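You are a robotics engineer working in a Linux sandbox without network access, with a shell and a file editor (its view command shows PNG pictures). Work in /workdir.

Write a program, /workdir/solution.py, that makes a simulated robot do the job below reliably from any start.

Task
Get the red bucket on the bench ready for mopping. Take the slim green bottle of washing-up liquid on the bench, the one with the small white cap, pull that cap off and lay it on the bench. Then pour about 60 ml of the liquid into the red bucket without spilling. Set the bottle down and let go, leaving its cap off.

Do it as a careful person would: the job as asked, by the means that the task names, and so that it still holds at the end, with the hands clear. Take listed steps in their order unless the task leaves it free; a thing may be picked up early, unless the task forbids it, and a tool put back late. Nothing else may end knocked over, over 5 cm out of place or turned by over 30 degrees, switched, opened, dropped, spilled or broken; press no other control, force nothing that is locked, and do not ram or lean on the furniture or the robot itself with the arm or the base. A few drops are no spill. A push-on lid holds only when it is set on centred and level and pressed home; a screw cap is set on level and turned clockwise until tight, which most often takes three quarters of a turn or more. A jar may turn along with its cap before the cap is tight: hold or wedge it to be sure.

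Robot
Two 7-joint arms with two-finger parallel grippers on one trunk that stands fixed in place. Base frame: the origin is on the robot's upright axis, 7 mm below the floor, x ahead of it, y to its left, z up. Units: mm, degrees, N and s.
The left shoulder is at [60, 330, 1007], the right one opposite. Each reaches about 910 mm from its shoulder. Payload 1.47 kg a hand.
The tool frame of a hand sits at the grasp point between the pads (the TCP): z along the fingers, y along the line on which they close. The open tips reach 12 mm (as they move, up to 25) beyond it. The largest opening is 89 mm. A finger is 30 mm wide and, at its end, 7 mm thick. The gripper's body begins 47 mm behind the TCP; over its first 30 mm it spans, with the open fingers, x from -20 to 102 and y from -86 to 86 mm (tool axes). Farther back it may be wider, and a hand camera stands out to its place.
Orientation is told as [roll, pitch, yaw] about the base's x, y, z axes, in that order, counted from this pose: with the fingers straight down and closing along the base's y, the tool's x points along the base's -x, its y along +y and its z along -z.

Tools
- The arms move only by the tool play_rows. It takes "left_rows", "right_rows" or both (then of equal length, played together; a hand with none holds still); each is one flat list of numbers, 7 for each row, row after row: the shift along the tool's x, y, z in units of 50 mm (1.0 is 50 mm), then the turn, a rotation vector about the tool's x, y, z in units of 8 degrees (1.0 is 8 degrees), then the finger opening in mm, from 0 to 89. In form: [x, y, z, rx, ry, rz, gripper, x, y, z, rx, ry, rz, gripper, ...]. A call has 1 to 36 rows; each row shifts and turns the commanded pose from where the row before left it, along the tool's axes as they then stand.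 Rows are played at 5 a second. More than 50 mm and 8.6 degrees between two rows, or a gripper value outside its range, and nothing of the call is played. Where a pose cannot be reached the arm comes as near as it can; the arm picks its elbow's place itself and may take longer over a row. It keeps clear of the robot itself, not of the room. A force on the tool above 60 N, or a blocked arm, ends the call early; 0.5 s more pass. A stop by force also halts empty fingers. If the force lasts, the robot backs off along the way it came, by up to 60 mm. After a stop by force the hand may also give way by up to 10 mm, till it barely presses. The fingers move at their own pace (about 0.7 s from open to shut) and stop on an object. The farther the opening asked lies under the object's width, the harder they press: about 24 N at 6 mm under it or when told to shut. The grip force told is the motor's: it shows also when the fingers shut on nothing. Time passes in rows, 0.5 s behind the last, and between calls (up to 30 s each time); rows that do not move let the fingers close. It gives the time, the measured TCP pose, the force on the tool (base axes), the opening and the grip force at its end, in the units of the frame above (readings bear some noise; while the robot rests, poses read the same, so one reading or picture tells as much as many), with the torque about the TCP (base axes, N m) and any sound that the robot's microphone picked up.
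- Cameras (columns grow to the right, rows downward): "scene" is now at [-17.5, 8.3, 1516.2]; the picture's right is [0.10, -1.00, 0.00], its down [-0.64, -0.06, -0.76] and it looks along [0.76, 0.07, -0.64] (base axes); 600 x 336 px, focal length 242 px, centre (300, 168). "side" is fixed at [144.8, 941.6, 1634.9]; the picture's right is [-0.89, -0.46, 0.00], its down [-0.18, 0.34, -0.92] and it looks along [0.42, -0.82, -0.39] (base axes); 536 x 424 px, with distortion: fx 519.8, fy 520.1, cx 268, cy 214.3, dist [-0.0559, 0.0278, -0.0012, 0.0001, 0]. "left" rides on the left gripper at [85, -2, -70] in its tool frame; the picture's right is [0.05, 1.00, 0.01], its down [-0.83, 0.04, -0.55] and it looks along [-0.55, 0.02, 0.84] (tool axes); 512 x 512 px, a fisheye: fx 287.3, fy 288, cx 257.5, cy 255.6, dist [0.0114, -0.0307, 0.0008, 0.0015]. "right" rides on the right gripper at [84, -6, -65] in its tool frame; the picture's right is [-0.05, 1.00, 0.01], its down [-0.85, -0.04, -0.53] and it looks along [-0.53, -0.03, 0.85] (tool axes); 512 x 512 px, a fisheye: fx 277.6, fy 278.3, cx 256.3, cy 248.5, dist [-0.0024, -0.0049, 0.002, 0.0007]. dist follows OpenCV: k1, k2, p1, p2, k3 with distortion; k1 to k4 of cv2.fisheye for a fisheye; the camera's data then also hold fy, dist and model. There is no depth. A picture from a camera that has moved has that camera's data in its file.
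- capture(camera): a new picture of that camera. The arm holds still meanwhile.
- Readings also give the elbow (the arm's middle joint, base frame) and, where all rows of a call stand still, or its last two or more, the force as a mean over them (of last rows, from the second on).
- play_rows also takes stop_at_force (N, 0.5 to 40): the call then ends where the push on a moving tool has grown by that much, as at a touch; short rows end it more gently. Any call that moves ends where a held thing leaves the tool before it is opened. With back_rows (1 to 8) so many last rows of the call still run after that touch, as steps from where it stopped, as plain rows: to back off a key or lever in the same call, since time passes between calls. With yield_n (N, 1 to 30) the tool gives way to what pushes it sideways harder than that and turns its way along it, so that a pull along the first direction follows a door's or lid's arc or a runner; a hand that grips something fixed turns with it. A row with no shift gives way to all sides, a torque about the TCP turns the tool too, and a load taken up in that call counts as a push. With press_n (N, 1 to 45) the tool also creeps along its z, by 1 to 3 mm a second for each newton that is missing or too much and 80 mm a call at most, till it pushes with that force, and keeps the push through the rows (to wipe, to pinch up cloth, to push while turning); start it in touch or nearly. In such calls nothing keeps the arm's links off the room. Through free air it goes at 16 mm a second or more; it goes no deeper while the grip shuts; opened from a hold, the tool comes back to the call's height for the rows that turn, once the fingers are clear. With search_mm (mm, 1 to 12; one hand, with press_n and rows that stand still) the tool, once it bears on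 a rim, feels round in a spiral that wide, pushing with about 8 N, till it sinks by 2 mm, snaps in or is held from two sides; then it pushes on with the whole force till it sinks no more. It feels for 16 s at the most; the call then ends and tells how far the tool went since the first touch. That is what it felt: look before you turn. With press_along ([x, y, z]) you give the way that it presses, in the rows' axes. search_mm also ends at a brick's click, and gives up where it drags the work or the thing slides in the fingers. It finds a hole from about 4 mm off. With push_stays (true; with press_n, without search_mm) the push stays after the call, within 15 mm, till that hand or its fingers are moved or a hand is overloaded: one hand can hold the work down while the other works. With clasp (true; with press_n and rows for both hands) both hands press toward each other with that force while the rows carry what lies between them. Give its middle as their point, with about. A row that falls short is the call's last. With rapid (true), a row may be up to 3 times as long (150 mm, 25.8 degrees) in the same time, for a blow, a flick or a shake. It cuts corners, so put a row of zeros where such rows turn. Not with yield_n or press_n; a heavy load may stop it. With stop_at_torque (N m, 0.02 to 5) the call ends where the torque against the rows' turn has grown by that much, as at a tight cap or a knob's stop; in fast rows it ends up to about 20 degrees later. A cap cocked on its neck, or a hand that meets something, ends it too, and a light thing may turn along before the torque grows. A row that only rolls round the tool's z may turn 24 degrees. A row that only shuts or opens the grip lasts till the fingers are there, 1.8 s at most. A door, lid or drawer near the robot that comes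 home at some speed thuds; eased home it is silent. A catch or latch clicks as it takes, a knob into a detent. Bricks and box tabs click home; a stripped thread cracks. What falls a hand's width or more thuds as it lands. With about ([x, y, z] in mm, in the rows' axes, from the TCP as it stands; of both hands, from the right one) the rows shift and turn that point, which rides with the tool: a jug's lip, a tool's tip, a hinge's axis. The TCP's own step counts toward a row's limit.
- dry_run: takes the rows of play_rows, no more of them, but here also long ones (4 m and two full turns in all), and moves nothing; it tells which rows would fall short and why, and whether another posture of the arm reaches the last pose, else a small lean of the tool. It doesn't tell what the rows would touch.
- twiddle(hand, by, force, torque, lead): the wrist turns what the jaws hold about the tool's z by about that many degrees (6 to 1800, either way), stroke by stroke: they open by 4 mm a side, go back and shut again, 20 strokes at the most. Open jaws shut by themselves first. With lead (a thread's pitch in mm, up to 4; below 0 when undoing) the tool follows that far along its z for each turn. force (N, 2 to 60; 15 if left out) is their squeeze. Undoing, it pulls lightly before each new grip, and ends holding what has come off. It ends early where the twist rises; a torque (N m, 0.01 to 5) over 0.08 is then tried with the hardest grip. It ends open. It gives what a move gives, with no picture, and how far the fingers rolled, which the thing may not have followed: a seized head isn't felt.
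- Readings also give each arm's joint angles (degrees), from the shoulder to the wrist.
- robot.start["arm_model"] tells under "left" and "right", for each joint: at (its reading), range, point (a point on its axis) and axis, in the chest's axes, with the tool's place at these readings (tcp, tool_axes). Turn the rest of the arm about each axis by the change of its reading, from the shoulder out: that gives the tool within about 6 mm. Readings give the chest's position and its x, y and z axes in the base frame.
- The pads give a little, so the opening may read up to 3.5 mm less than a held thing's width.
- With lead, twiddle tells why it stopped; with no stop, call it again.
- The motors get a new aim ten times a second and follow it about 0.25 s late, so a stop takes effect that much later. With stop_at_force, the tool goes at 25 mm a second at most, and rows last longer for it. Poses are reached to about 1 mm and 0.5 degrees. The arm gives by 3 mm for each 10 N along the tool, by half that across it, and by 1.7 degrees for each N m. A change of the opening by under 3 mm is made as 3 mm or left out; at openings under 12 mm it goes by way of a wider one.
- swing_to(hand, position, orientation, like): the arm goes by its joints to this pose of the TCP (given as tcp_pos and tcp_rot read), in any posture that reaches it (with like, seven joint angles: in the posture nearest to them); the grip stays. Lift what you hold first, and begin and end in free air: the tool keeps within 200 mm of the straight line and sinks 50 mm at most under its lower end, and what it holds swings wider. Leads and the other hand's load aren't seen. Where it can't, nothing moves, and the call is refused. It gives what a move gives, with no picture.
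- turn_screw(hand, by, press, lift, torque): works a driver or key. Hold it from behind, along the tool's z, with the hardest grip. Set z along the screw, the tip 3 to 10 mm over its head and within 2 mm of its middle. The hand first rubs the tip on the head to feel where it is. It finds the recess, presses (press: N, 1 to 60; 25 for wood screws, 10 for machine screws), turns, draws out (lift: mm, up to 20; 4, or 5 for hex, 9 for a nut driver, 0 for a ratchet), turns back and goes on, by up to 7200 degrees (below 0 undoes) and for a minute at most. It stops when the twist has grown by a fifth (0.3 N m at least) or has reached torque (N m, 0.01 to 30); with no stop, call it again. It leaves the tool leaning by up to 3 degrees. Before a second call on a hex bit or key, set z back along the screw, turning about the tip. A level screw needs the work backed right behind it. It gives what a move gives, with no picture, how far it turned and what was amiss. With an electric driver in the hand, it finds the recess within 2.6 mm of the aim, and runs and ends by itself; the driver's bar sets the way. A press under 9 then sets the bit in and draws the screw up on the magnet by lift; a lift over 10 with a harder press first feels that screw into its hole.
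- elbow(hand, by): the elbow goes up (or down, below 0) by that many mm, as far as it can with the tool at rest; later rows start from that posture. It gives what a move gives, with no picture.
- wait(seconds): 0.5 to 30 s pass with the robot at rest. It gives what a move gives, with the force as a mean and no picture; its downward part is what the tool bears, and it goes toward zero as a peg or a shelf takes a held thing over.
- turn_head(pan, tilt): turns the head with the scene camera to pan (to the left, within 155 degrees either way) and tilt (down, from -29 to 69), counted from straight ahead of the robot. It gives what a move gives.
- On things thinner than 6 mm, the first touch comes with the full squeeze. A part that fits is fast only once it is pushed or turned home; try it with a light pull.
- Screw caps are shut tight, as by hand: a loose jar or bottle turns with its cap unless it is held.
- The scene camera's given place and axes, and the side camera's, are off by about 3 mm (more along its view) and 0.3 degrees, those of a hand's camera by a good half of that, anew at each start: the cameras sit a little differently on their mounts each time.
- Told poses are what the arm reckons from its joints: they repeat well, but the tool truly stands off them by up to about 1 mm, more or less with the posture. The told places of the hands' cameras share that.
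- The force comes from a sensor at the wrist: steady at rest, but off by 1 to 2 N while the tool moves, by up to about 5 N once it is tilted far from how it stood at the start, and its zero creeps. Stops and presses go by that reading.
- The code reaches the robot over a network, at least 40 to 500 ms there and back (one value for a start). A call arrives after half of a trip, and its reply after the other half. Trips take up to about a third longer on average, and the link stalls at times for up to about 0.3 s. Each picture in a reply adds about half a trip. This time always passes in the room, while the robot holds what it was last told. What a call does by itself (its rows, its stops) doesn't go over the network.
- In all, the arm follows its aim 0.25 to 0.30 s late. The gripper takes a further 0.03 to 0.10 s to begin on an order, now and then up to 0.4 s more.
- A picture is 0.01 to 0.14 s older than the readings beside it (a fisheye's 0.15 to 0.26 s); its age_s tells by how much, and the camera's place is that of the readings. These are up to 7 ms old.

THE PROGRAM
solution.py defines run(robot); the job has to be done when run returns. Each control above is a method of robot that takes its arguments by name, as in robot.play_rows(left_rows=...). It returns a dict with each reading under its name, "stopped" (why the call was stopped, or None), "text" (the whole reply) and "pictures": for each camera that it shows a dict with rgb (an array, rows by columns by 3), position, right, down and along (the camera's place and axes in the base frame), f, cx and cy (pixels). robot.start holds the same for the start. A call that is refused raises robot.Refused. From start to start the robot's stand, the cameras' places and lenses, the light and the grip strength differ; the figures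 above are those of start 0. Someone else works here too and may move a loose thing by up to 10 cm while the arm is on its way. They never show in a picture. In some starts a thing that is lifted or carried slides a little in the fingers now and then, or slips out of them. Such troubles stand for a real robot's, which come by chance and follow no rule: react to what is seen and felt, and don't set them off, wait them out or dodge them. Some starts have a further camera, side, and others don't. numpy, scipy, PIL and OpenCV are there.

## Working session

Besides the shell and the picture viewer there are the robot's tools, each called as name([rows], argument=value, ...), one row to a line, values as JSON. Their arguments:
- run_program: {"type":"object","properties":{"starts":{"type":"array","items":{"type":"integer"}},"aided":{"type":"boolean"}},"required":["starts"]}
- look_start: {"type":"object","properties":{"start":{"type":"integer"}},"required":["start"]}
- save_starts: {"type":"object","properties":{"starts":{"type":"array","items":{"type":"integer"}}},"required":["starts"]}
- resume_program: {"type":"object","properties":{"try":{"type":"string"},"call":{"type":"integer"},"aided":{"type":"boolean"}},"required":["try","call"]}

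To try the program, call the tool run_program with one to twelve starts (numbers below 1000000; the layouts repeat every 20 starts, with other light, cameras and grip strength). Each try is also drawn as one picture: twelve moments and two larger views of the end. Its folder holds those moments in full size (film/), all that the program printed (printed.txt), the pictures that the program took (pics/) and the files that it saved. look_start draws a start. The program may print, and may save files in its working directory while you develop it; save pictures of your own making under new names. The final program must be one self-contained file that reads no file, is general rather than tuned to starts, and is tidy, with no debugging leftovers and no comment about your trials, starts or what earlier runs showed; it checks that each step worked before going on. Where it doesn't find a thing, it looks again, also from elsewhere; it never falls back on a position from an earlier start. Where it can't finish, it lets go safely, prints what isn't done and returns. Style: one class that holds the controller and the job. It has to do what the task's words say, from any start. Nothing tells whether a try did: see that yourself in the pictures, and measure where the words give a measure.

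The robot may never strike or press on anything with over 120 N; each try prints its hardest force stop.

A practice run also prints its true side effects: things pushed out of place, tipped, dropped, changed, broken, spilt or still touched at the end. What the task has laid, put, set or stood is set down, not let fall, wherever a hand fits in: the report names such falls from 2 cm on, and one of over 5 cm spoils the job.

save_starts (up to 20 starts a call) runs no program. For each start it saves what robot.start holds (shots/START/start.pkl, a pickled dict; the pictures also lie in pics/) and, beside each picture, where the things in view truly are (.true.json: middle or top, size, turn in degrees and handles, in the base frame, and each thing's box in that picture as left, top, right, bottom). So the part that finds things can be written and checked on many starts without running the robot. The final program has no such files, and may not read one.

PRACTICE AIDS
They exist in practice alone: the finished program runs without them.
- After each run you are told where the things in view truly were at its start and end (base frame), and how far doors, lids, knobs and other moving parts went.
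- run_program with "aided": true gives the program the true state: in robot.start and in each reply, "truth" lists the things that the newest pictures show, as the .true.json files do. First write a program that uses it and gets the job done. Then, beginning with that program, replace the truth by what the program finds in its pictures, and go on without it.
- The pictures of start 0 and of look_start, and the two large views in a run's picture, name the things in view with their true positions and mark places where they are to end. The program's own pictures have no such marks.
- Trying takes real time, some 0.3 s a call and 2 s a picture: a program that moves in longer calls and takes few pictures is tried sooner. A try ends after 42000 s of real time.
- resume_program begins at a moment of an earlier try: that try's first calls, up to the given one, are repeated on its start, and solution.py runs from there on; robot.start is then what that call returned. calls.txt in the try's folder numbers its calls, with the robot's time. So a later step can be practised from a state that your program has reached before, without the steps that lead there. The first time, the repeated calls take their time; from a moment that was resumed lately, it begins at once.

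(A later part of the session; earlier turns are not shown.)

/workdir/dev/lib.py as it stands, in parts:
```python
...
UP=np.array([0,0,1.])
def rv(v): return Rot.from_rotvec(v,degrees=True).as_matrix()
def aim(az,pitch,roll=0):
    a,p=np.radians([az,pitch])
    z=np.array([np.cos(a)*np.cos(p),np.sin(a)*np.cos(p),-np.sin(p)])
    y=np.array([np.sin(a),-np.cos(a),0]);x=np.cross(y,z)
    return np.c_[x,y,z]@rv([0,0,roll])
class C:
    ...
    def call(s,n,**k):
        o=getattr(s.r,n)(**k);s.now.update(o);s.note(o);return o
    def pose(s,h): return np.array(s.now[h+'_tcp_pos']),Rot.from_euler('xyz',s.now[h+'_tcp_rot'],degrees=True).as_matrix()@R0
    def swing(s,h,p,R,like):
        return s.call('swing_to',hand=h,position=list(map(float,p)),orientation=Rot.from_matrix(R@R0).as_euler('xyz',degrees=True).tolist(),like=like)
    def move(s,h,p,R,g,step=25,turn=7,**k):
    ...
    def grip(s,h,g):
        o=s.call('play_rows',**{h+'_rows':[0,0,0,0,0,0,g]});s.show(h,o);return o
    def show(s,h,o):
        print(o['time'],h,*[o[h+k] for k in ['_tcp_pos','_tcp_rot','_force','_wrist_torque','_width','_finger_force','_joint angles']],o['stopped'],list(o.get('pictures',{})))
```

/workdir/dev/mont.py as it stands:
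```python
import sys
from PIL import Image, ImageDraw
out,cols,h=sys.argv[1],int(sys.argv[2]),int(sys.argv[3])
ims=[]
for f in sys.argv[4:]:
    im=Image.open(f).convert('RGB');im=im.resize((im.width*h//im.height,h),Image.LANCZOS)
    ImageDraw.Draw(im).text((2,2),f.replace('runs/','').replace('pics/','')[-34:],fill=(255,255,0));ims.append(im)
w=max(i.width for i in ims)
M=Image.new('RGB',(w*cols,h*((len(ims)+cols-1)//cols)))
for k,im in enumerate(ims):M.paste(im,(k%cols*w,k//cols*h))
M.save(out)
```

```bash
cd /workdir; ls runs; python3 -c "
import pickle,glob,numpy as np
np.set_printoptions(precision=2,suppress=True,linewidth=200)
for f in sorted(glob.glob('runs/*/D.pkl')):
    D=pickle.load(open(f,'rb'));print(f)
    for k,v in D.items():
        v=np.array(v);print(k,'dt %.2f'%np.diff(v[:,0]).mean(),(np.diff(v[:,1:4],axis=0).std(0)*71).round(1),' '.join('%d'%x for x in np.round(v[:,3]*100)))
"
```

```text
002_start0
003_start0
004_start0
004_start1
004_start2
004_start3
runs/004_start0/D.pkl
rest dt 1.15 [1.3 0.9 1.1] -17 -17 -18 -19 -20 -21 -20 -17 -19 -19 -20 -19 -22 -26 -26 -26 -24 -23 -23 -23 -24 -24 -22 -22
B dt 4.17 [15.9 19.4 10.9] -22 -17 -3 -13 -16 3 -1 -33 -13 -13
A dt 4.16 [12.5 10.1  5.6] -9 -20 -16 -16 -14 -13 -3 -5 -3 -21
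rot0 dt 2.07 [1.1 1.1 1. ] -22 -21 -22 -20 -19 -22 -21 -21 -21 -21 -19 -20
rot0.05 dt 2.07 [5.  1.7 2.6] -23 -23 -24 -25 -21 -22 -21 -22 -11 -12 -12 -15
rot0.15 dt 2.07 [4.2 2.1 5.9] -15 -15 -28 -30 -31 -28 -10 -6 -6 10 13 8
rot0.3 dt 2.09 [10.   8.8  8.1] -2 -3 -18 -20 -36 -32 -38 -39 -57 -32 -30 -38
rot0.6 dt 2.07 [5.6 7.3 7.6] -22 -14 -35 -21 -16 -11 -8 -25 -29 -25 -27 -13
rot1.2 dt 2.07 [ 8.6 14.3  8.9] -32 -30 -34 -32 -19 -26 -26 -5 -10 6 -19 -30
slow1 dt 3.87 [8.4 8.3 7.1] -32 -29 -20 -21 -11 0 -1 -16 -32 -42 -42 -28
shift1 dt 2.07 [8.6 5.5 9. ] -4 -21 -28 -10 -2 -7 9 -5 -26 -16 -16 -22
shift5 dt 2.07 [9.6 7.4 9. ] -43 -31 -5 -16 -11 -1 -12 -13 -5 -14 -4 -23
shift20 dt 2.21 [10.9 10.7 11.3] -29 -8 -17 -2 -20 -16 9 -8 -30 -25 -24 -6
tail dt 2.69 [7.8 5.5 5.6] -19 -24 -27 -16 -16 -23 -9 -20 -21 -30 -29 -20
aftertail dt 2.68 [8.7 5.9 5.8] -21 -23 -24 -14 -17 -22 -9 -22 -18 -30 -29 -19
onerow dt 0.92 [1.2 0.5 0.7] -18 -20 -20 -21 -20 -20 -20 -22 -21 -22 -22 -23
long dt 5.65 [2.  2.  2.3] -25 -20 -22 -23 -23 -21 -23 -18 -15 -12 -13 -19 -21 -19 -16 -12 -13 -19 -21 -23
runs/004_start1/D.pkl
rest dt 1.19 [1.  1.1 1.2] -201 -203 -203 -201 -203 -204 -204 -202 -202 -201 -202 -203 -204 -204 -200 -201 -203 -199 -198 -200 -201 -200 -200 -200
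B dt 4.27 [6.3 8.9 6.1] -215 -220 -218 -223 -222 -208 -220 -209 -216 -206
A dt 4.27 [13.4  8.   7.5] -213 -218 -206 -219 -223 -215 -230 -213 -216 -224
rot0 dt 2.13 [0.8 1.8 1.5] -219 -220 -218 -221 -220 -219 -220 -216 -218 -218 -215 -216
rot0.05 dt 2.12 [1.3 1.1 2.1] -217 -216 -215 -215 -218 -216 -209 -213 -213 -214 -217 -219
rot0.15 dt 2.15 [2.6 2.9 2.7] -221 -218 -217 -217 -218 -209 -209 -207 -215 -214 -212 -210
rot0.3 dt 2.15 [3.1 5.  3.2] -213 -208 -210 -208 -209 -200 -209 -207 -210 -210 -214 -214
rot0.6 dt 2.15 [4.5 6.4 6.2] -214 -223 -209 -212 -196 -197 -211 -204 -206 -211 -215 -218
rot1.2 dt 2.15 [5.4 8.5 7.9] -217 -201 -218 -208 -209 -212 -219 -222 -208 -202 -198 -174
slow1 dt 3.94 [3.5 7.7 5.7] -186 -186 -195 -200 -212 -199 -210 -212 -207 -202 -211 -203
shift1 dt 2.14 [6.  4.9 4.1] -205 -210 -205 -199 -200 -213 -215 -210 -211 -214 -208 -214
shift5 dt 2.18 [7.6 6.4 8.1] -216 -211 -212 -208 -221 -202 -222 -225 -220 -205 -210 -224
shift20 dt 2.25 [5.8 5.9 8.2] -231 -221 -211 -221 -209 -217 -228 -219 -224 -223 -210 -234
tail dt 2.72 [5.5 4.5 5.9] -227 -213 -213 -210 -213 -206 -227 -225 -222 -226 -220 -219
aftertail dt 2.72 [6.8 5.8 6. ] -229 -213 -212 -211 -213 -207 -227 -225 -220 -225 -218 -217
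onerow dt 0.95 [0.8 1.8 1.3] -219 -221 -218 -221 -220 -222 -219 -219 -220 -219 -218 -217
long dt 5.70 [1.1 1.4 1.2] -218 -217 -215 -212 -211 -211 -211 -210 -210 -211 -212 -212 -214 -214 -217 -218 -218 -219 -220 -215
runs/004_start2/D.pkl
rest dt 1.07 [1.2 0.9 0.9] -5 -6 -6 -6 -6 -4 -4 -6 -7 -6 -9 -8 -10 -8 -9 -10 -11 -11 -12 -12 -13 -14 -15 -13
B dt 3.79 [ 6.  10.9 11.8] -28 1 -16 -26 -2 -8 -17 -1 -13 3
A dt 3.79 [8.3 6.4 9.5] -4 -15 -1 -23 -13 2 7 -12 -8 2
rot0 dt 1.89 [1.3 1.5 1.5] 3 3 0 2 1 4 1 -2 0 2 2 2
rot0.05 dt 1.90 [1.5 1.9 5. ] -1 0 0 3 3 2 2 2 1 2 -22 -24
rot0.15 dt 1.89 [3.3 6.6 3.7] -25 -25 -25 -18 -17 -18 -16 -22 -21 -23 -8 -7
rot0.3 dt 1.89 [4.3 6.4 6.3] -3 13 16 8 1 1 18 15 4 5 -4 -4
rot0.6 dt 1.90 [ 6.  11.5  6.7] 6 10 4 -12 -5 5 -10 -19 -9 -12 -3 -10
rot1.2 dt 1.89 [11.9  7.3  5.9] 6 -4 -13 3 -5 0 7 2 -6 -12 -22 -19
slow1 dt 3.69 [4.3 7.4 6.9] -15 -21 -24 -24 -14 -14 -8 9 -11 -5 -1 -12
shift1 dt 1.89 [3.8 6.8 7.8] -13 -22 -4 5 -12 -18 -13 -8 7 -3 -13 -5
shift5 dt 1.90 [11.4  7.7 10.1] -14 -2 10 -13 -9 -2 -12 -9 3 -16 3 -16
shift20 dt 2.10 [10.5  6.1  9.1] -6 4 -19 -13 -3 -11 -30 -22 -34 -14 -18 -19
tail dt 2.50 [11.1  6.6  5.8] -21 -20 -14 -16 -23 -17 -22 -20 -9 -7 9 -6
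aftertail dt 2.49 [9.7 5.  4.9] -18 -18 -16 -19 -19 -15 -23 -18 -5 -7 5 -5
onerow dt 0.82 [0.9 1.1 1.9] -6 -3 -6 -4 -5 -1 -4 -2 -1 -1 -5 -1
long dt 5.57 [1.5 1.8 1.5] 0 5 4 4 2 -2 -5 -6 -5 -4 -3 -3 -3 -1 1 1 -2 1 3 2
runs/004_start3/D.pkl
rest dt 1.07 [1.5 2.2 1.9] 238 241 244 241 241 241 243 239 239 243 239 239 238 237 235 238 240 241 240 242 241 245 240 244
B dt 3.80 [ 6.9 14.5  7.3] 222 209 222 224 212 220 218 220 240 237
A dt 3.80 [10.   6.9  7.4] 231 232 215 220 229 220 233 219 222 233
rot0 dt 1.90 [1.3 2.5 0.9] 234 234 233 232 234 234 232 233 235 237 236 236
rot0.05 dt 1.90 [2.7 4.8 1.9] 238 239 244 247 246 243 240 238 236 237 238 234
rot0.15 dt 1.91 [5.4 2.9 7.2] 235 226 206 209 209 205 228 230 228 230 221 226
rot0.3 dt 1.90 [3.7 7.5 3.7] 227 235 225 224 221 222 231 232 238 235 235 235
rot0.6 dt 1.90 [7.6 7.1 7.3] 232 251 243 224 226 223 239 242 238 233 230 238
rot1.2 dt 1.90 [9.  9.5 8.2] 245 248 235 240 228 231 239 236 232 224 243 217
slow1 dt 3.70 [9.9 7.2 6.9] 237 231 235 231 235 220 229 224 240 236 224 238
shift1 dt 1.91 [ 9.7 13.6  9.7] 233 223 221 214 231 226 237 247 228 221 252 250
shift5 dt 1.90 [ 9.4  9.4 10.7] 230 227 226 244 231 248 229 237 219 237 217 232
shift20 dt 2.01 [9.8 6.6 6.1] 247 236 236 244 244 232 247 245 236 235 243 232
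tail dt 2.50 [ 7.8  5.1 10.6] 220 212 221 214 224 243 231 218 195 194 195 226
aftertail dt 2.50 [ 7.4  4.5 10.2] 215 208 220 213 221 241 233 213 191 193 201 225
onerow dt 0.84 [1.7 1.6 1.5] 228 227 228 230 230 227 229 230 229 229 225 228
long dt 5.57 [2.3 3.4 2.5] 233 224 222 217 216 216 221 225 225 224 219 216 216 215 215 219 214 211 211 205
```

```bash
cd /workdir; grep -o "'bucket': {[^}]*}" runs/003_start0/printed.txt; python3 -c "
import pickle,glob,numpy as np
np.set_printoptions(precision=3,suppress=True,linewidth=200)
for f in sorted(glob.glob('runs/004*/D.pkl')):
    D=pickle.load(open(f,'rb'))
    X=np.vstack([np.array(D[k])[:,1:7]-np.array(D[k])[:,1:7].mean(0) for k in ['A','B','shift1','shift5','shift20']])
    Y=np.vstack([np.diff(np.array(D[k])[:,1:7],axis=0)/2**.5 for k in ['rest','rot0']])
    h=np.array([.94,-.34,0]);s=np.cross([0,0,1],h)
    t=X[:,3:]@s;k=t@X[:,2]/(X[:,2]@X[:,2])
    print(f,X.std(0),'slope',k,'res',(t-.15*X[:,2]).std(),'white',(Y[:,3:]@s).std(),(X[:,3:]@h).std(),(Y[:,3:]@h).std())
"
cat > dev/pre.py <<'EOF'
def hd(a): return np.array([np.cos(np.radians(a)),np.sin(np.radians(a)),0])
def heard(o): return [l for l in o['text'].split('\n') if 'heard' in l]
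def prelude(c):
    b=c.truth['washing-up liquid'];z0=b['foot_top_z'][0];B=np.array([*b['centre'][:2],z0])
    o=c.swing('right',[480,-200,1200],aim(35,30),[30,0,0,60,0,50,0])
    R=aim(-20,15);G=B+85*UP;h=hd(-20)
    o=c.swing('left',G-170*h+200*UP,R,[15,-20,0,140,0,-50,0]);c.show('left',o)
    for k in range(3):
        c.call('capture',camera='left');B=np.array([*c.truth['washing-up liquid']['centre'][:2],z0]);G=B+85*UP;print('B',B,c.truth['bucket']['centre'])
        o=c.move('left',G-90*h,R,89)
    c.move('left',G,R,89,step=12)
    c.call('capture',camera='right');print('B',c.truth['washing-up liquid']['centre'],c.truth['bucket']['centre'])
    c.grip('left',58)
    c.move('left',G+15*UP,R,58,step=8)
    W=np.array([B[0]-80,B[1]-20,z0])
    c.move('left',W+100*UP,R,58,step=15)
    c.move('left',W+80*UP,R,58,step=3,stop_at_force=4)
    c.call('capture',camera='right');print('B',c.truth['washing-up liquid'],c.truth['bucket']['centre'])
    Rr=aim(40,60);T=W+(203+28)*UP-7*hd(40)
    c.move('right',T+70*UP-40*hd(40),Rr,55)
    c.call('capture',camera='right')
    c.move('right',T+30*UP,Rr,55)
    c.move('right',T,Rr,55,step=5,stop_at_force=6)
    c.grip('right',18)
    for i in range(9):
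        o=c.call('play_rows',right_rows=[*(Rr.T@UP*4/50),0,0,0,18]);print('P',o['right_force'],o['right_width'],heard(o),o['stopped'])
        if heard(o):break
    c.move('right',T+80*UP,Rr,18)
    c.call('capture',camera='right');print('B',c.truth['washing-up liquid'],c.truth.get('washing-up liquid cap'))
    K=np.array([*c.truth['bucket']['centre'][:2],z0])
    P=np.array([K[0]-130,K[1]-240,z0+28]);Rp=aim(0,60)
    c.move('right',np.array([P[0]-30,P[1],T[2]+120]),Rp,18)
    c.call('capture',camera='right')
    c.move('right',P+20*UP,Rp,18)
    c.move('right',P-10*UP,Rp,18,step=2,stop_at_force=4)
    c.grip('right',50)
    c.move('right',P+100*UP,Rp,50)
    c.call('capture',camera='right');print('B',c.truth.get('washing-up liquid cap'))
    c.move('right',P+350*UP,Rp,89)
    c.move('right',K+400*UP-170*hd(60),aim(60,25),89)
    c.call('capture',camera='right');K=np.array([*c.truth['bucket']['centre'][:2],z0])
    c.move('left',W+375*UP,R,58,step=20)
    Q=K-161*hd(-110)-15*h+375*UP
    c.move('left',Q,R,58,step=20)
    c.call('capture',camera='right');print('B',c.truth['washing-up liquid'],c.truth['bucket']['centre'])
    return Q,R,h,B
EOF
cat dev/lib.py dev/pre.py - > solution.py <<'EOF'
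def run(robot):
    c=C(robot);Q,R,h,B=prelude(c);u=R.T@UP;L=[];seg=[0]
    def w():
        o=c.call('play_rows',left_rows=[0,0,0,0,0,0,58]);th=np.degrees(np.arccos((c.pose('left')[1]@u)[2]))
        L.append([o['time'],seg[0],th,*o['left_mean force'],*o['left_wrist_torque']]);return o['left_mean force'][2]
    def tilt(d):
        v=c.pose('left')[1].T@h*d/8;o=c.call('play_rows',left_rows=[0,0,0,*v,58]);seg[0]+=1
        if o['stopped']:print(o['stopped'])
    c.move('left',Q,rv(h*66)@R,58,turn=4)
    for i in range(45):
        tilt(1);f=[w() for _ in range(4)]
        if f[-1]-f[0]>.07:break
    c.call('capture',camera='right');print('B',c.truth['washing-up liquid'])
    for d in [0,1,2,-1,3]:
        if d:tilt(d)
        for _ in range(28 if d>=0 else 3):w()
        if d==0:c.call('capture',camera='right')
    tilt(-8);[w() for _ in range(4)]
    pickle.dump(L,open('L.pkl','wb'))
    c.move('left',Q,R,58,turn=4);G=B+85*UP
    c.move('left',B+375*UP,R,58,step=20)
    c.move('left',G+15*UP,R,58,step=20)
    c.move('left',G-5*UP,R,58,step=3,stop_at_force=4)
    c.grip('left',89)
    c.move('left',G-100*h,R,89)
    print(' '*3000)
EOF
```

```text
'bucket': {'name': 'bucket', 'centre': [734.0, -136.0, 957.0], 'size': [258.0, 240.0, 260.0], 'yaw': 16.0, 'tilt': 0, 'foot_top_z': [827.0, 1087.0]}
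'bucket': {'name': 'bucket', 'centre': [734.0, -136.0, 957.0], 'size': [258.0, 240.0, 260.0], 'yaw': 16.0, 'tilt': 0, 'foot_top_z': [827.0, 1087.0]}
runs/004_start0/D.pkl [0.115 0.107 0.103 0.009 0.018 0.019] slope 0.1587307765437484 res 0.009709018267275313 white 0.008760389778185895 0.006182723625439796 0.005648504716854912
runs/004_start1/D.pkl [0.071 0.073 0.066 0.008 0.016 0.019] slope 0.15477365243286056 res 0.014261789609202023 white 0.014222682794829983 0.005134712631640043 0.003499915965377722
runs/004_start2/D.pkl [0.093 0.09  0.093 0.007 0.017 0.02 ] slope 0.15173483828775677 res 0.011854574287911777 white 0.014961244628387363 0.004259555085194875 0.003123205367039747
runs/004_start3/D.pkl [0.095 0.097 0.087 0.009 0.021 0.025] slope 0.151780235574702 res 0.017952995256794228 white 0.016490584500333208 0.005660882902701239 0.0037288643131312715
```

run_program(starts=[0,1,2,3,4,5], aided=true)

```text
start 0: the program ran to its end; ended at 302 s after 285 calls; force stops 0; side effects: none; picture: runs/005_start0/film.png
truly, at the start (base frame, mm): washing-up liquid middle [688.0, 131.0, 935.0], turned 5.0 degrees; bucket middle [734.0, -136.0, 957.0], turned 16.0 degrees
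truly, at the end (base frame, mm): washing-up liquid middle [689.0, 131.0, 935.0], turned 5.0 degrees; bucket middle [734.0, -136.0, 957.0], turned 16.0 degrees; scrubbing brush middle [812.0, 209.0, 869.0], turned 98.0 degrees; red bucket bail middle [707.0, -39.0, 970.0], turned to -0.0 degrees (shut 0.0, open 264.0); open washing powder sachet middle [839.0, 65.0, 834.0]; rubber basin plug middle [928.0, 4.0, 842.0], turned 3.0 degrees; powder scoop middle [969.0, 228.0, 843.0], turned 128.0 degrees; washing-up liquid cap middle [611.0, -376.0, 835.0], turned -35.0 degrees; top bench drawer middle [762.0, -151.0, 713.0], slid to 0.0 (shut 0.0, open 475.0); cleaning cloth middle [912.0, 433.0, 830.0], its own corners [[811.0, 299.0, 836.0], [1047.0, 330.0, 830.0], [1015.0, 567.0, 830.0], [778.0, 536.0, 830.0]], 100% lying open; wooden spoon middle [806.0, -345.0, 835.0], turned 83.0 degrees
truly, parts that move: red bucket bail turns from 0 (shut) to 264 (open) degrees: -0 at the start, -0 to -0 on the way, -0 at the end; top bench drawer slides from 0 (shut) to 475 (open) mm: 0 at the start, 0 to 0 on the way, 0 at the end; second bench drawer slides from 0 (shut) to 475 (open) mm: 0 at the start, 0 to 0 on the way, 0 at the end; supply cupboard door turns from 0 (shut) to 108 (open) degrees: 0 at the start, 0 to 0 on the way, 0 at the end

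start 1: the program ran to its end; ended at 336 s after 315 calls; force stops 0; side effects: dish liquid/cap tipped; dish liquid/cap on the floor; picture: runs/005_start1/film.png
truly, at the start (base frame, mm): washing-up liquid middle [680.0, 109.0, 918.0], turned 7.0 degrees; bucket middle [698.0, -188.0, 941.0], turned -2.0 degrees
truly, at the end (base frame, mm): washing-up liquid middle [679.0, 111.0, 918.0], turned 6.0 degrees; bucket middle [698.0, -188.0, 941.0], turned -2.0 degrees; scrubbing brush middle [825.0, 170.0, 852.0], turned 94.0 degrees; red bucket bail middle [701.0, -87.0, 953.0], turned to -0.0 degrees (shut 0.0, open 264.0); open washing powder sachet middle [840.0, 25.0, 818.0]; rubber basin plug middle [925.0, -44.0, 825.0], turned -1.0 degrees; top bench drawer middle [747.0, -185.0, 697.0], slid to 0.0 (shut 0.0, open 475.0); wooden spoon middle [786.0, -405.0, 818.0], turned 83.0 degrees; cleaning cloth middle [943.0, 386.0, 813.0], its own corners [[831.0, 260.0, 820.0], [1069.0, 272.0, 813.0], [1056.0, 511.0, 813.0], [816.0, 498.0, 813.0]], 100% lying open
truly, parts that move: red bucket bail turns from 0 (shut) to 264 (open) degrees: -0 at the start, -0 to -0 on the way, -0 at the end; top bench drawer slides from 0 (shut) to 475 (open) mm: 0 at the start, 0 to 0 on the way, 0 at the end; second bench drawer slides from 0 (shut) to 475 (open) mm: 0 at the start, 0 to 0 on the way, 0 at the end; supply cupboard door turns from 0 (shut) to 108 (open) degrees: 0 at the start, 0 to 0 on the way, 0 at the end; spray bottle trigger turns from 0 (shut) to 20 (open) degrees: -0 at the start, -0 to -0 on the way, -0 at the end

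start 2: the program ran to its end; ended at 293 s after 304 calls; force stops 0; side effects: none; picture: runs/005_start2/film.png
truly, at the start (base frame, mm): washing-up liquid middle [701.0, 97.0, 921.0], turned 1.0 degrees; bucket middle [722.0, -169.0, 943.0], turned 9.0 degrees
truly, at the end (base frame, mm): washing-up liquid middle [702.0, 98.0, 921.0], turned 1.0 degrees; bucket middle [722.0, -169.0, 943.0], turned 9.0 degrees; red bucket bail middle [705.0, -70.0, 956.0], turned to -0.0 degrees (shut 0.0, open 264.0); scrubbing brush middle [855.0, 167.0, 855.0], turned 116.0 degrees; open washing powder sachet middle [838.0, 21.0, 821.0]; rubber basin plug middle [919.0, -50.0, 828.0], turned -4.0 degrees; top bench drawer middle [736.0, -184.0, 699.0], slid to 0.0 (shut 0.0, open 475.0); washing-up liquid cap middle [600.0, -409.0, 821.0], turned -39.0 degrees; wooden spoon middle [727.0, -422.0, 821.0], turned 95.0 degrees; cleaning cloth middle [955.0, 378.0, 816.0], its own corners [[838.0, 257.0, 822.0], [1076.0, 259.0, 816.0], [1073.0, 498.0, 816.0], [833.0, 496.0, 816.0]], 100% lying open; powder scoop middle [1031.0, 101.0, 828.0], turned 154.0 degrees; sponge middle [847.0, -342.0, 829.0]
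truly, parts that move: red bucket bail turns from 0 (shut) to 264 (open) degrees: -0 at the start, -0 to -0 on the way, -0 at the end; top bench drawer slides from 0 (shut) to 475 (open) mm: 0 at the start, 0 to 0 on the way, 0 at the end; second bench drawer slides from 0 (shut) to 475 (open) mm: 0 at the start, 0 to 0 on the way, 0 at the end; spray bottle trigger turns from 0 (shut) to 20 (open) degrees: -0 at the start, -0 to -0 on the way, -0 at the end; supply cupboard door turns from 0 (shut) to 108 (open) degrees: 0 at the start, 0 to 0 on the way, 0 at the end

start 3: the program ran to its end; ended at 302 s after 311 calls; force stops 0; side effects: none; picture: runs/005_start3/film.png
truly, at the start (base frame, mm): washing-up liquid middle [675.0, 213.0, 930.0], turned -8.0 degrees; bucket middle [754.0, -33.0, 952.0], turned 15.0 degrees
truly, at the end (base frame, mm): washing-up liquid middle [675.0, 214.0, 930.0], turned -10.0 degrees; bucket middle [754.0, -33.0, 952.0], turned 15.0 degrees; red bucket bail middle [727.0, 65.0, 965.0], turned to -0.0 degrees (shut 0.0, open 264.0); scrubbing brush middle [836.0, 310.0, 864.0], turned 90.0 degrees; open washing powder sachet middle [842.0, 167.0, 830.0]; washing-up liquid cap middle [630.0, -273.0, 830.0], turned -48.0 degrees; top bench drawer middle [772.0, -52.0, 708.0], slid to 0.0 (shut 0.0, open 475.0); wooden spoon middle [799.0, -257.0, 830.0], turned 84.0 degrees; cleaning cloth middle [904.0, 537.0, 825.0], its own corners [[807.0, 400.0, 831.0], [1042.0, 438.0, 825.0], [1003.0, 673.0, 825.0], [767.0, 635.0, 825.0]], 100% lying open
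truly, parts that move: red bucket bail turns from 0 (shut) to 264 (open) degrees: -0 at the start, -0 to -0 on the way, -0 at the end; top bench drawer slides from 0 (shut) to 475 (open) mm: 0 at the start, 0 to 0 on the way, 0 at the end; second bench drawer slides from 0 (shut) to 475 (open) mm: 0 at the start, 0 to 0 on the way, 0 at the end; supply cupboard door turns from 0 (shut) to 108 (open) degrees: 0 at the start, 0 to 0 on the way, 0 at the end; spray bottle trigger turns from 0 (shut) to 20 (open) degrees: -0 at the start, -0 to -0 on the way, -0 at the end

start 4: the program ran to its end; ended at 373 s after 324 calls; force stops 0; side effects: none; picture: runs/005_start4/film.png
truly, at the start (base frame, mm): washing-up liquid middle [649.0, 196.0, 918.0], turned 6.0 degrees; bucket middle [729.0, -63.0, 940.0], turned 24.0 degrees
truly, at the end (base frame, mm): washing-up liquid middle [650.0, 196.0, 918.0], turned 6.0 degrees; bucket middle [729.0, -63.0, 940.0], turned 24.0 degrees; red bucket bail middle [689.0, 29.0, 953.0], turned to -0.0 degrees (shut 0.0, open 264.0); scrubbing brush middle [809.0, 308.0, 852.0], turned 46.0 degrees; open washing powder sachet middle [832.0, 147.0, 818.0]; washing-up liquid cap middle [608.0, -303.0, 818.0], turned -34.0 degrees; rubber basin plug middle [924.0, 89.0, 825.0], turned 6.0 degrees; top bench drawer middle [765.0, -72.0, 696.0], slid to 0.0 (shut 0.0, open 475.0); powder scoop middle [978.0, 294.0, 825.0], turned -160.0 degrees; washing powder tub middle [986.0, 174.0, 858.0], turned 45.0 degrees; wooden spoon middle [836.0, -300.0, 818.0], turned 106.0 degrees; cleaning cloth middle [889.0, 518.0, 813.0], its own corners [[794.0, 379.0, 819.0], [1028.0, 420.0, 813.0], [986.0,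 656.0, 813.0], [750.0, 614.0, 813.0]], 100% lying open
truly, parts that move: red bucket bail turns from 0 (shut) to 264 (open) degrees: -0 at the start, -0 to -0 on the way, -0 at the end; top bench drawer slides from 0 (shut) to 475 (open) mm: 0 at the start, 0 to 0 on the way, 0 at the end; second bench drawer slides from 0 (shut) to 475 (open) mm: 0 at the start, 0 to 0 on the way, 0 at the end; supply cupboard door turns from 0 (shut) to 108 (open) degrees: 0 at the start, 0 to 0 on the way, 0 at the end; spray bottle trigger turns from 0 (shut) to 20 (open) degrees: -0 at the start, -0 to -0 on the way, -0 at the end

start 5: the program ran to its end; ended at 409 s after 394 calls; force stops 2, the hardest at 80 N; side effects: dish liquid is still touched; picture: runs/005_start5/film.png
truly, at the start (base frame, mm): washing-up liquid middle [741.0, 144.0, 937.0], turned -4.0 degrees; bucket middle [777.0, -100.0, 959.0], turned 11.0 degrees
truly, at the end (base frame, mm): washing-up liquid middle [666.0, 124.0, 939.0], turned 9.0 degrees; bucket middle [777.0, -100.0, 959.0], turned 11.0 degrees; red bucket bail middle [758.0, -1.0, 972.0], turned to -0.0 degrees (shut 0.0, open 264.0); scrubbing brush middle [882.0, 227.0, 871.0], turned 115.0 degrees; open washing powder sachet middle [879.0, 90.0, 837.0]; rubber basin plug middle [964.0, 22.0, 844.0], turned -1.0 degrees; washing-up liquid cap middle [654.0, -341.0, 837.0], turned -34.0 degrees; wooden spoon middle [821.0, -356.0, 837.0], turned 103.0 degrees; powder scoop middle [1087.0, 190.0, 844.0], turned -168.0 degrees; washing powder tub middle [1091.0, 48.0, 877.0], turned 8.0 degrees; top bench drawer middle [788.0, -121.0, 715.0], slid to 0.0 (shut 0.0, open 475.0); sponge middle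 [926.0, -239.0, 845.0]
truly, parts that move: red bucket bail turns from 0 (shut) to 264 (open) degrees: -0 at the start, -0 to -0 on the way, -0 at the end; top bench drawer slides from 0 (shut) to 475 (open) mm: 0 at the start, 0 to 0 on the way, 0 at the end; second bench drawer slides from 0 (shut) to 475 (open) mm: 0 at the start, 0 to 0 on the way, 0 at the end; supply cupboard door turns from 0 (shut) to 108 (open) degrees: 0 at the start, 0 to 0 on the way, 0 at the end; spray bottle trigger turns from 0 (shut) to 20 (open) degrees: -0 at the start, -0 to -0 on the way, -0 at the end
```

```bash
cd /workdir/runs; sh(){ python3 - "$@" <<'EOF'
import sys,re
L=open(sys.argv[1]).read().split('\n')[int(sys.argv[2]):int(sys.argv[3])]
for l in L:
    m=re.match(r'(\S+ \w+ \[.*?\]) \[.*?\] (\[.*?\]) \[.*?\] (\S+ \S+) (\[.*?\]) (.*)',l)
    print((m[1]+' '+m[2]+' '+m[3]+' '+(m[4]+m[5] if 'None' not in m[5] else '')) if m else l[:250])
EOF
}; sh 005_start1/printed.txt 16 34; echo; sh 005_start5/printed.txt 7 16;  sh 005_start5/printed.txt 26 46; for i in 0 2 3 4 5; do grep '^P' 005_start$i/printed.txt | tail -2; done; cd ..; python3 - <<'EOF'
import pickle,numpy as np,cv2
M=[]
for i in range(5):
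    L=np.array(pickle.load(open(f'runs/005_start{i}/L.pkl','rb')))[-150:]
    im=np.full((330,660,3),255,np.uint8);t=L[:,0]-L[0,0];y=L[:,5]-L[0,5]
    for k in range(-1,7):cv2.line(im,(0,280-k*50),(660,280-k*50),(220,220,220))
    for j in range(len(L)):
        p=(int(t[j]/t[-1]*650),int(280-y[j]*100));cv2.circle(im,p,1,(0,0,255) if L[j,1]%2 else (255,0,0),-1)
        if j and L[j,1]!=L[j-1,1]:cv2.putText(im,'%.1f'%L[j,2],(p[0],15+int(L[j,1]%3)*12),0,.35,(0,0,0))
    M.append(im)
M.append(cv2.resize(cv2.imread('runs/005_start5/film.png')[600:,:640],(660,330)))
cv2.imwrite('pics/z.png',np.vstack([np.hstack(M[k:k+2]) for k in (0,2,4)]))
EOF
```

```text
28.4 right [594.4, 84.1, 1041.2] [-0.2, -0.1, 0.5] 54.7 0.0 
30.2 right [594.8, 84.8, 1041.0] [0.1, -0.2, 0.5] 25.9 22.0 
P [0.8, -0.5, -4.4] 25.9 [] None
P [0.0, -0.1, 0.0] 25.9 ['heard: pop'] None
33.4 right [595.1, 83.7, 1119.3] [0.0, 0.2, -0.2] 25.9 21.8 
B {'name': 'washing-up liquid', 'centre': [601.0, 90.0, 919.0], 'size': [66.0, 66.0, 216.0], 'yaw': 7.0, 'tilt': 0, 'foot_top_z': [810.0, 1027.0]} {'name': 'washing-up liquid cap', 'centre': [600.0, 88.0, 1101.0], 'size': [26.0, 26.0, 16.0], 'yaw': 7
38.8 right [538.8, -427.9, 1160.0] [-0.1, -0.1, 0.0] 17.9 0.1 [-61.6, -25.1, 36.8, 114.5, 31.0, 60.5, -33.5]stopped in row 21 (right hand): the held thing left the tool; the commanded pose is now the measured one []
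42.5 right [567.5, -427.9, 857.8] [0.3, 0.2, 0.3] 17.9 0.0 
45.8 right [567.7, -427.9, 838.9] [0.0, 0.0, 0.8] 17.9 0.1 [-46.3, 12.5, 34.7, 142.3, 6.2, -1.8, -20.0]stopped in row 13 (right hand): the force on the tool changed by as much as was asked; the commanded pose now lies on the row's line, as far along as the tool got []
47.1 right [567.7, -427.9, 838.9] [0.1, 0.1, 0.0] 49.9 0.2 
48.6 right [567.9, -427.6, 938.5] [0.4, 0.1, 0.3] 49.9 0.0 
B {'name': 'washing-up liquid cap', 'centre': [600.0, 88.0, 1101.0], 'size': [26.0, 26.0, 16.0], 'yaw': 7.0, 'tilt': 1, 'foot_top_z': [1093.0, 1109.0]}
51.8 right [566.5, -428.1, 1187.0] [0.4, 0.2, 0.1] 89.0 0.0 
54.6 right [613.6, -334.4, 1210.4] [-0.2, 0.1, 0.5] 89.0 0.0 
58.9 left [599.6, 88.4, 1184.9] [2.6, -1.2, -5.1] 64.0 15.8 
61.6 left [740.2, -30.8, 1183.9] [2.6, -0.7, -5.1] 64.0 15.8 
B {'name': 'washing-up liquid', 'centre': [738.0, -30.0, 1202.0], 'size': [66.0, 66.0, 216.0], 'yaw': 6.0, 'tilt': 4, 'foot_top_z': [1091.0, 1313.0]} [698.0, -188.0, 941.0]
66.0 left [738.0, -32.4, 1185.5] [3.3, -0.9, -5.5] 64.0 16.6 

13.9 left [740.7, 144.2, 914.0] [-0.2, 2.4, 2.2] 88.8 0.1 
B [741.0, 144.0, 937.0] [777.0, -100.0, 959.0]
16.1 left [740.6, 144.2, 913.8] [-0.2, 2.5, 2.2] 65.6 22.5 
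17.4 left [741.6, 144.1, 928.2] [-0.2, 2.4, -1.1] 65.6 22.5 
19.5 left [661.4, 124.1, 931.6] [1.7, 2.8, 4.1] 64.5 16.6 
20.8 left [660.9, 123.3, 930.5] [1.2, 2.5, 1.2] 64.5 16.5 [32.0, 33.9, -16.5, 130.0, -4.9, -58.5, 10.7]stopped in row 3 (left hand): the force on the tool changed by as much as was asked; the commanded pose now lies on the row's line, as far along as the tool got []
B {'name': 'washing-up liquid', 'centre': [667.0, 121.0, 938.0], 'size': [66.0, 66.0, 216.0], 'yaw': 5.0, 'tilt': 1, 'foot_top_z': [829.0, 1046.0]} [777.0, -100.0, 959.0]
24.6 right [625.2, 93.9, 1129.9] [0.6, 1.1, 0.5] 54.8 0.0 
26.3 right [655.3, 119.9, 1090.5] [1.1, 1.6, 0.0] 54.8 0.0 
B {'name': 'washing-up liquid cap', 'centre': [654.0, -341.0, 837.0], 'size': [26.0, 26.0, 16.0], 'yaw': -34.0, 'tilt': 0, 'foot_top_z': [829.0, 845.0]}
50.2 right [647.4, -339.7, 1206.9] [0.7, 1.3, 0.4] 88.8 0.0 
53.0 right [691.0, -246.7, 1228.6] [1.4, 2.1, -0.2] 88.8 0.1 
55.3 left [660.4, 123.9, 1074.8] [-0.4, 1.8, 2.9] 57.5 0.0 [32.9, 10.9, -17.2, 131.3, -7.6, -37.4, 8.1]stopped in row 8 (left hand): the held thing left the tool; the commanded pose is now the measured one []
58.3 left [817.9, 56.1, 1204.4] [-0.2, 1.9, 2.6] 57.5 0.0 
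B {'name': 'washing-up liquid', 'centre': [673.0, 118.0, 937.0], 'size': [66.0, 66.0, 216.0], 'yaw': 5.0, 'tilt': 0, 'foot_top_z': [829.0, 1045.0]} [777.0, -100.0, 959.0]
62.7 left [817.7, 56.8, 1203.5] [0.5, 2.1, 2.4] 57.5 0.1 
B {'name': 'washing-up liquid', 'centre': [673.0, 118.0, 937.0], 'size': [66.0, 66.0, 216.0], 'yaw': 5.0, 'tilt': 0, 'foot_top_z': [829.0, 1045.0]}
399.5 left [817.7, 56.6, 1204.2] [-0.5, 2.2, 2.4] 57.5 0.1 
401.6 left [741.1, 144.6, 1203.3] [-0.4, 2.3, 2.5] 57.5 0.0 
404.8 left [744.4, 142.2, 1047.4] [-0.4, 2.0, 4.3] 57.5 0.0 [-0.7, 25.7, 13.9, 114.1, -13.8, -33.0, 6.6]stopped in row 13 (left hand): the force on the tool passed its limit at 77 N (the readings are from after the stop); the commanded pose is now the measured one []
406.0 left [744.7, 144.0, 1049.4] [-0.6, 2.7, 3.4] 57.5 0.0 [0.5, 26.2, 12.8, 114.3, -12.2, -35.4, 4.7]stopped in row 3 (left hand): the force on the tool changed by as much as was asked; the commanded pose now lies on the row's line, as far along as the tool got []
407.1 left [744.6, 143.9, 1049.4] [-0.6, 2.5, 2.8] 88.3 0.0 
408.6 left [711.4, 155.3, 1049.2] [-0.4, 2.0, 2.1] 88.3 0.0 [-1.9, 20.9, 13.6, 122.4, -14.3, -38.1, 9.0]stopped in row 5 (left hand): the force on the tool passed its limit at 80 N (the readings are from after the stop); the commanded pose is now the measured one []
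                                                                                                                                                                                                                                                          

P [1.2, -0.3, -3.8] 26.1 [] None
P [0.2, 0.5, 0.3] 26.1 ['heard: pop'] None
P [-0.2, 0.1, -0.2] 25.9 ['heard: pop'] None
P [-0.5, -1.2, -10.1] 25.6 [] None
P [0.4, -0.1, 0.3] 25.6 ['heard: pop'] None
P [0.0, -1.3, -0.1] 25.9 ['heard: pop'] None
P [0.8, 1.1, 0.1] 25.9 ['heard: pop'] None
```

View /workdir/pics/z.png

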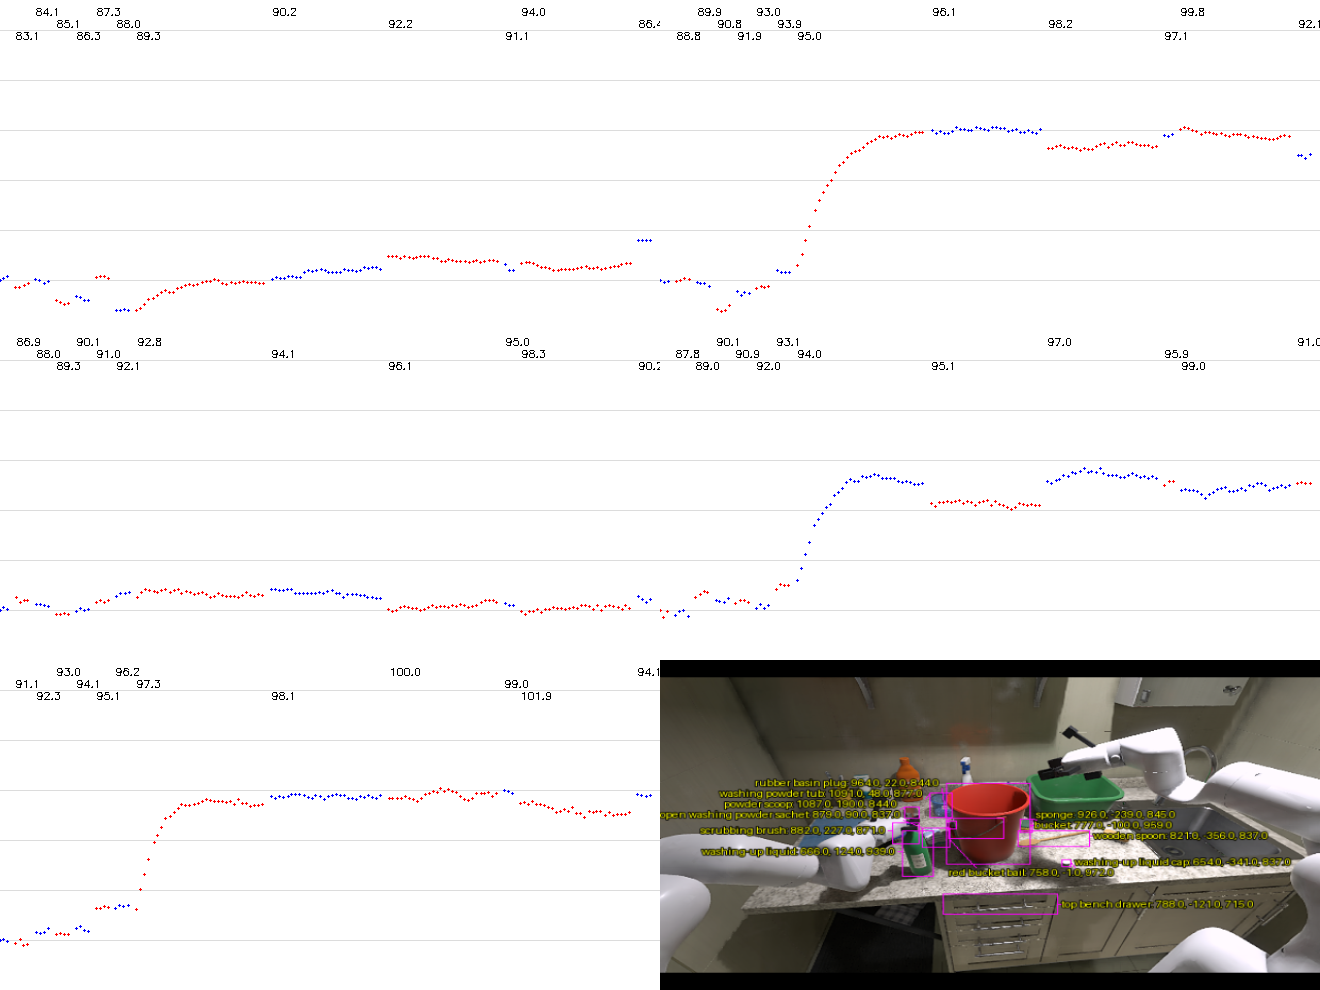

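```bash
cd /workdir; cat > dev/sh.py <<'EOF'
import sys,re
for l in sys.stdin:
    l=l.rstrip()
    m=re.match(r'(\S+ \w+ \[.*?\]) \[.*?\] (\[.*?\]) \[.*?\] (\S+ \S+) (\[.*?\]) (.*)',l)
    print((m[1]+' '+m[2]+' '+m[3]+' '+(m[5][:70] if 'None' not in m[5] else '')) if m else l[:200])
EOF
grep -E ' left ' runs/005_start1/printed.txt | sed -n '6,30p' | python3 dev/sh.py; for i in 0 1 2 3 4; do grep -E "^B \{'name': 'washing-up liquid'," runs/005_start$i/printed.txt | tail -1 | cut -c34-150; grep -E ' left ' runs/005_start$i/printed.txt | sed -n '5p;7p;15p;18p' | python3 dev/sh.py; done; python3 dev/mont.py pics/z.png 3 400 $(ls runs/005_start2/pics/*right.png | tail -1) $(ls runs/005_start1/pics/*right.png | tail -2|head -1)  $(ls runs/005_start5/pics/*right.png | sed -n 3p)
```

```text
16.1 left [679.6, 109.3, 894.6] [2.9, -0.5, -1.7] 64.3 16.8 
17.2 left [680.0, 108.6, 909.8] [2.8, -1.3, -5.2] 64.3 16.7 
19.1 left [600.2, 89.0, 910.5] [2.9, -0.9, -5.3] 64.3 16.4 
21.3 left [599.6, 88.7, 894.8] [2.5, -1.2, -4.6] 64.3 16.6 stopped in row 7 (left hand): the force on the tool changed by as much
38.8 right [538.8, -427.9, 1160.0] [-0.1, -0.1, 0.0] 17.9 0.1 stopped in row 21 (right hand): the held thing left the tool; the comm
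58.9 left [599.6, 88.4, 1184.9] [2.6, -1.2, -5.1] 64.0 15.8 
61.6 left [740.2, -30.8, 1183.9] [2.6, -0.7, -5.1] 64.0 15.8 
66.0 left [738.0, -32.4, 1185.5] [3.3, -0.9, -5.5] 64.0 16.6 
325.3 left [738.9, -31.8, 1186.6] [2.9, -1.2, -3.6] 64.0 15.4 
327.8 left [680.7, 109.2, 1183.2] [3.0, -0.5, -4.1] 64.0 15.9 
331.4 left [681.7, 109.5, 917.2] [5.8, -0.9, 5.4] 64.0 15.7 
332.6 left [681.3, 109.2, 916.2] [2.7, -1.1, -3.3] 64.0 15.6 stopped in row 3 (left hand): the force on the tool changed by as much
333.9 left [680.5, 109.3, 917.2] [2.6, -1.0, -1.9] 89.0 0.1 
335.7 left [585.7, 143.7, 894.7] [2.8, -1.0, -1.9] 89.0 0.0 
centre': [767.0, -1.0, 1203.0], 'size': [66.0, 66.0, 216.0], 'yaw': -20.0, 'tilt': 89, 'foot_top_z': [1158.0, 1248.0]
13.8 left [687.9, 131.2, 912.1] [0.2, -0.1, -0.4] 88.9 0.1 
17.0 left [687.8, 131.1, 926.1] [0.2, -0.2, -3.6] 64.4 23.4 
296.1 left [689.3, 129.6, 927.0] [0.1, 0.2, -3.4] 64.0 23.7 
301.5 left [593.3, 165.0, 911.3] [0.0, 0.0, 0.0] 88.9 0.1 
centre': [731.0, -44.0, 1184.0], 'size': [66.0, 66.0, 216.0], 'yaw': -27.0, 'tilt': 95, 'foot_top_z': [1131.0, 1237.0
13.8 left [679.9, 108.9, 894.6] [2.9, -1.0, -2.0] 89.0 0.0 
17.2 left [680.0, 108.6, 909.8] [2.8, -1.3, -5.2] 64.3 16.7 
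327.8 left [680.7, 109.2, 1183.2] [3.0, -0.5, -4.1] 64.0 15.9 
333.9 left [680.5, 109.3, 917.2] [2.6, -1.0, -1.9] 89.0 0.1 
centre': [754.0, -36.0, 1189.0], 'size': [66.0, 66.0, 216.0], 'yaw': -21.0, 'tilt': 93, 'foot_top_z': [1141.0, 1237.0
12.7 left [701.3, 96.5, 897.8] [0.1, 0.6, 0.0] 88.9 0.0 
15.6 left [701.3, 96.9, 913.7] [0.2, 0.4, -2.8] 64.8 19.3 
287.5 left [700.8, 97.1, 913.5] [0.2, -0.3, -2.4] 64.8 16.9 
292.5 left [607.1, 130.8, 898.2] [0.1, -0.2, 0.1] 88.6 0.0 
centre': [788.0, 105.0, 1195.0], 'size': [66.0, 66.0, 216.0], 'yaw': -22.0, 'tilt': 94, 'foot_top_z': [1149.0, 1240.0
13.2 left [675.4, 213.2, 907.7] [2.9, -1.5, 1.7] 88.8 0.1 
15.9 left [675.2, 212.8, 920.9] [2.4, -1.2, -1.6] 65.5 27.6 
297.5 left [675.0, 214.7, 921.8] [2.7, -1.1, -0.7] 65.5 26.8 
302.0 left [580.3, 246.9, 907.5] [3.1, -1.4, 1.9] 88.8 0.0 
centre': [763.0, 72.0, 1182.0], 'size': [66.0, 66.0, 216.0], 'yaw': -23.0, 'tilt': 97, 'foot_top_z': [1125.0, 1239.0]
14.8 left [648.7, 195.5, 896.1] [0.1, -0.6, 0.0] 88.8 0.1 
18.6 left [648.0, 196.5, 908.9] [0.1, -0.5, -2.7] 64.3 23.3 
367.8 left [649.0, 197.0, 910.1] [0.4, 0.2, -1.3] 64.0 23.0 
373.3 left [554.5, 230.3, 894.9] [0.8, 0.4, -0.1] 88.8 0.0 
```

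View /workdir/pics/z.png

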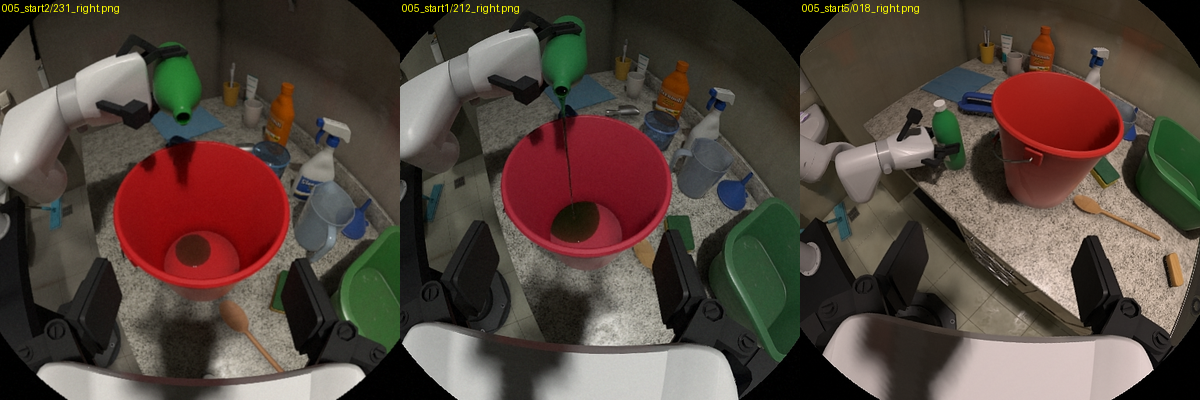

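```bash
cd /workdir; cat dev/lib.py - > solution.py <<'EOF'
def hd(a): return np.array([np.cos(np.radians(a)),np.sin(np.radians(a)),0])
def heard(o): return [l for l in o['text'].split('\n') if 'heard' in l]
def run(robot):
    c=C(robot);S={}
    def shot(tag,*cams):
        for cam in cams:
            o=c.call('capture',camera=cam);S[tag,cam]=(o['pictures'][cam],dict(c.truth))
    def bot():
        b=c.truth['washing-up liquid'];return np.array([*b['centre'][:2],b['foot_top_z'][0]])
    c.swing('right',[470,-200,1200],aim(20,15),[20,-20,0,140,0,-10,0])
    c.swing('left',[500,240,1200],aim(-20,20),[15,-20,0,140,0,-10,0])
    c.call('turn_head',pan=0,tilt=38)
    shot('survey','scene','left','right');B=bot()
    R=aim(15,15);h=hd(15)
    c.move('right',B-150*h+330*UP,R,89,step=30)
    c.move('right',B-100*h+155*UP,R,89)
    shot('pre','right','left');print('moved',bot()-B);B=bot()
    c.move('right',B-100*h+155*UP,R,89)
    c.move('right',B+85*UP,R,89,step=14)
    for g in [58,52,40,20]:c.grip('right',g)
    c.grip('right',72);c.grip('right',58)
    d=B-[60,330,0];az=np.degrees(np.arctan2(d[1],d[0]))-10;p=np.interp(np.hypot(*d[:2]),[700,820],[72,50]);L=aim(az,p)
    T=B+204*UP-24*L[:,2]+4*L[:,0]
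    c.move('left',T+60*UP-60*hd(az),aim(az,45),50)
    shot('cap','left')
    c.move('left',T+35*UP,L,50)
    shot('cap2','left')
    c.move('left',T,L,50,step=5,stop_at_force=6)
    c.grip('left',18)
    o=c.move('left',T+36*UP,L,18,step=4);print(heard(o))
    P=T+160*hd(95)-203*UP
    c.move('left',P+180*UP,L,18)
    c.move('left',P+20*UP,L,18)
    c.move('left',P-10*UP,L,18,step=3,stop_at_force=4)
    c.grip('left',46)
    c.move('left',P+100*UP,L,46)
    shot('laid','left');print(c.truth.get('washing-up liquid cap'))
    c.grip('right',89)
    c.move('right',B-100*h+155*UP,R,89,step=14)
    c.move('right',B-170*h+370*UP,R,89,step=30)
    K=np.array([*c.truth['bucket']['centre'][:2],B[2]])
    c.move('right',K+400*UP-150*hd(60),aim(60,25),89,step=30)
    R=aim(-20,15);h=hd(-20)
    c.move('left',B-120*h+200*UP+100*hd(80),R,89)
    c.move('left',B-100*h+155*UP,R,89)
    shot('pre2','left','right','scene');B=bot();K=np.array([*c.truth['bucket']['centre'][:2],B[2]])
    c.move('left',B+85*UP,R,89,step=14);c.grip('left',58)
    c.move('left',B+110*UP,R,58,step=8)
    c.move('left',B+390*UP,R,58,step=16)
    Q=K-161*hd(-110)-15*h+390*UP
    c.move('left',Q,rv(h*45)@R,58,step=16,turn=4)
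    shot('held','right','scene');print(c.truth['washing-up liquid'])
    pickle.dump(S,open('S.pkl','wb'))
EOF
```

```text
(no output)
```

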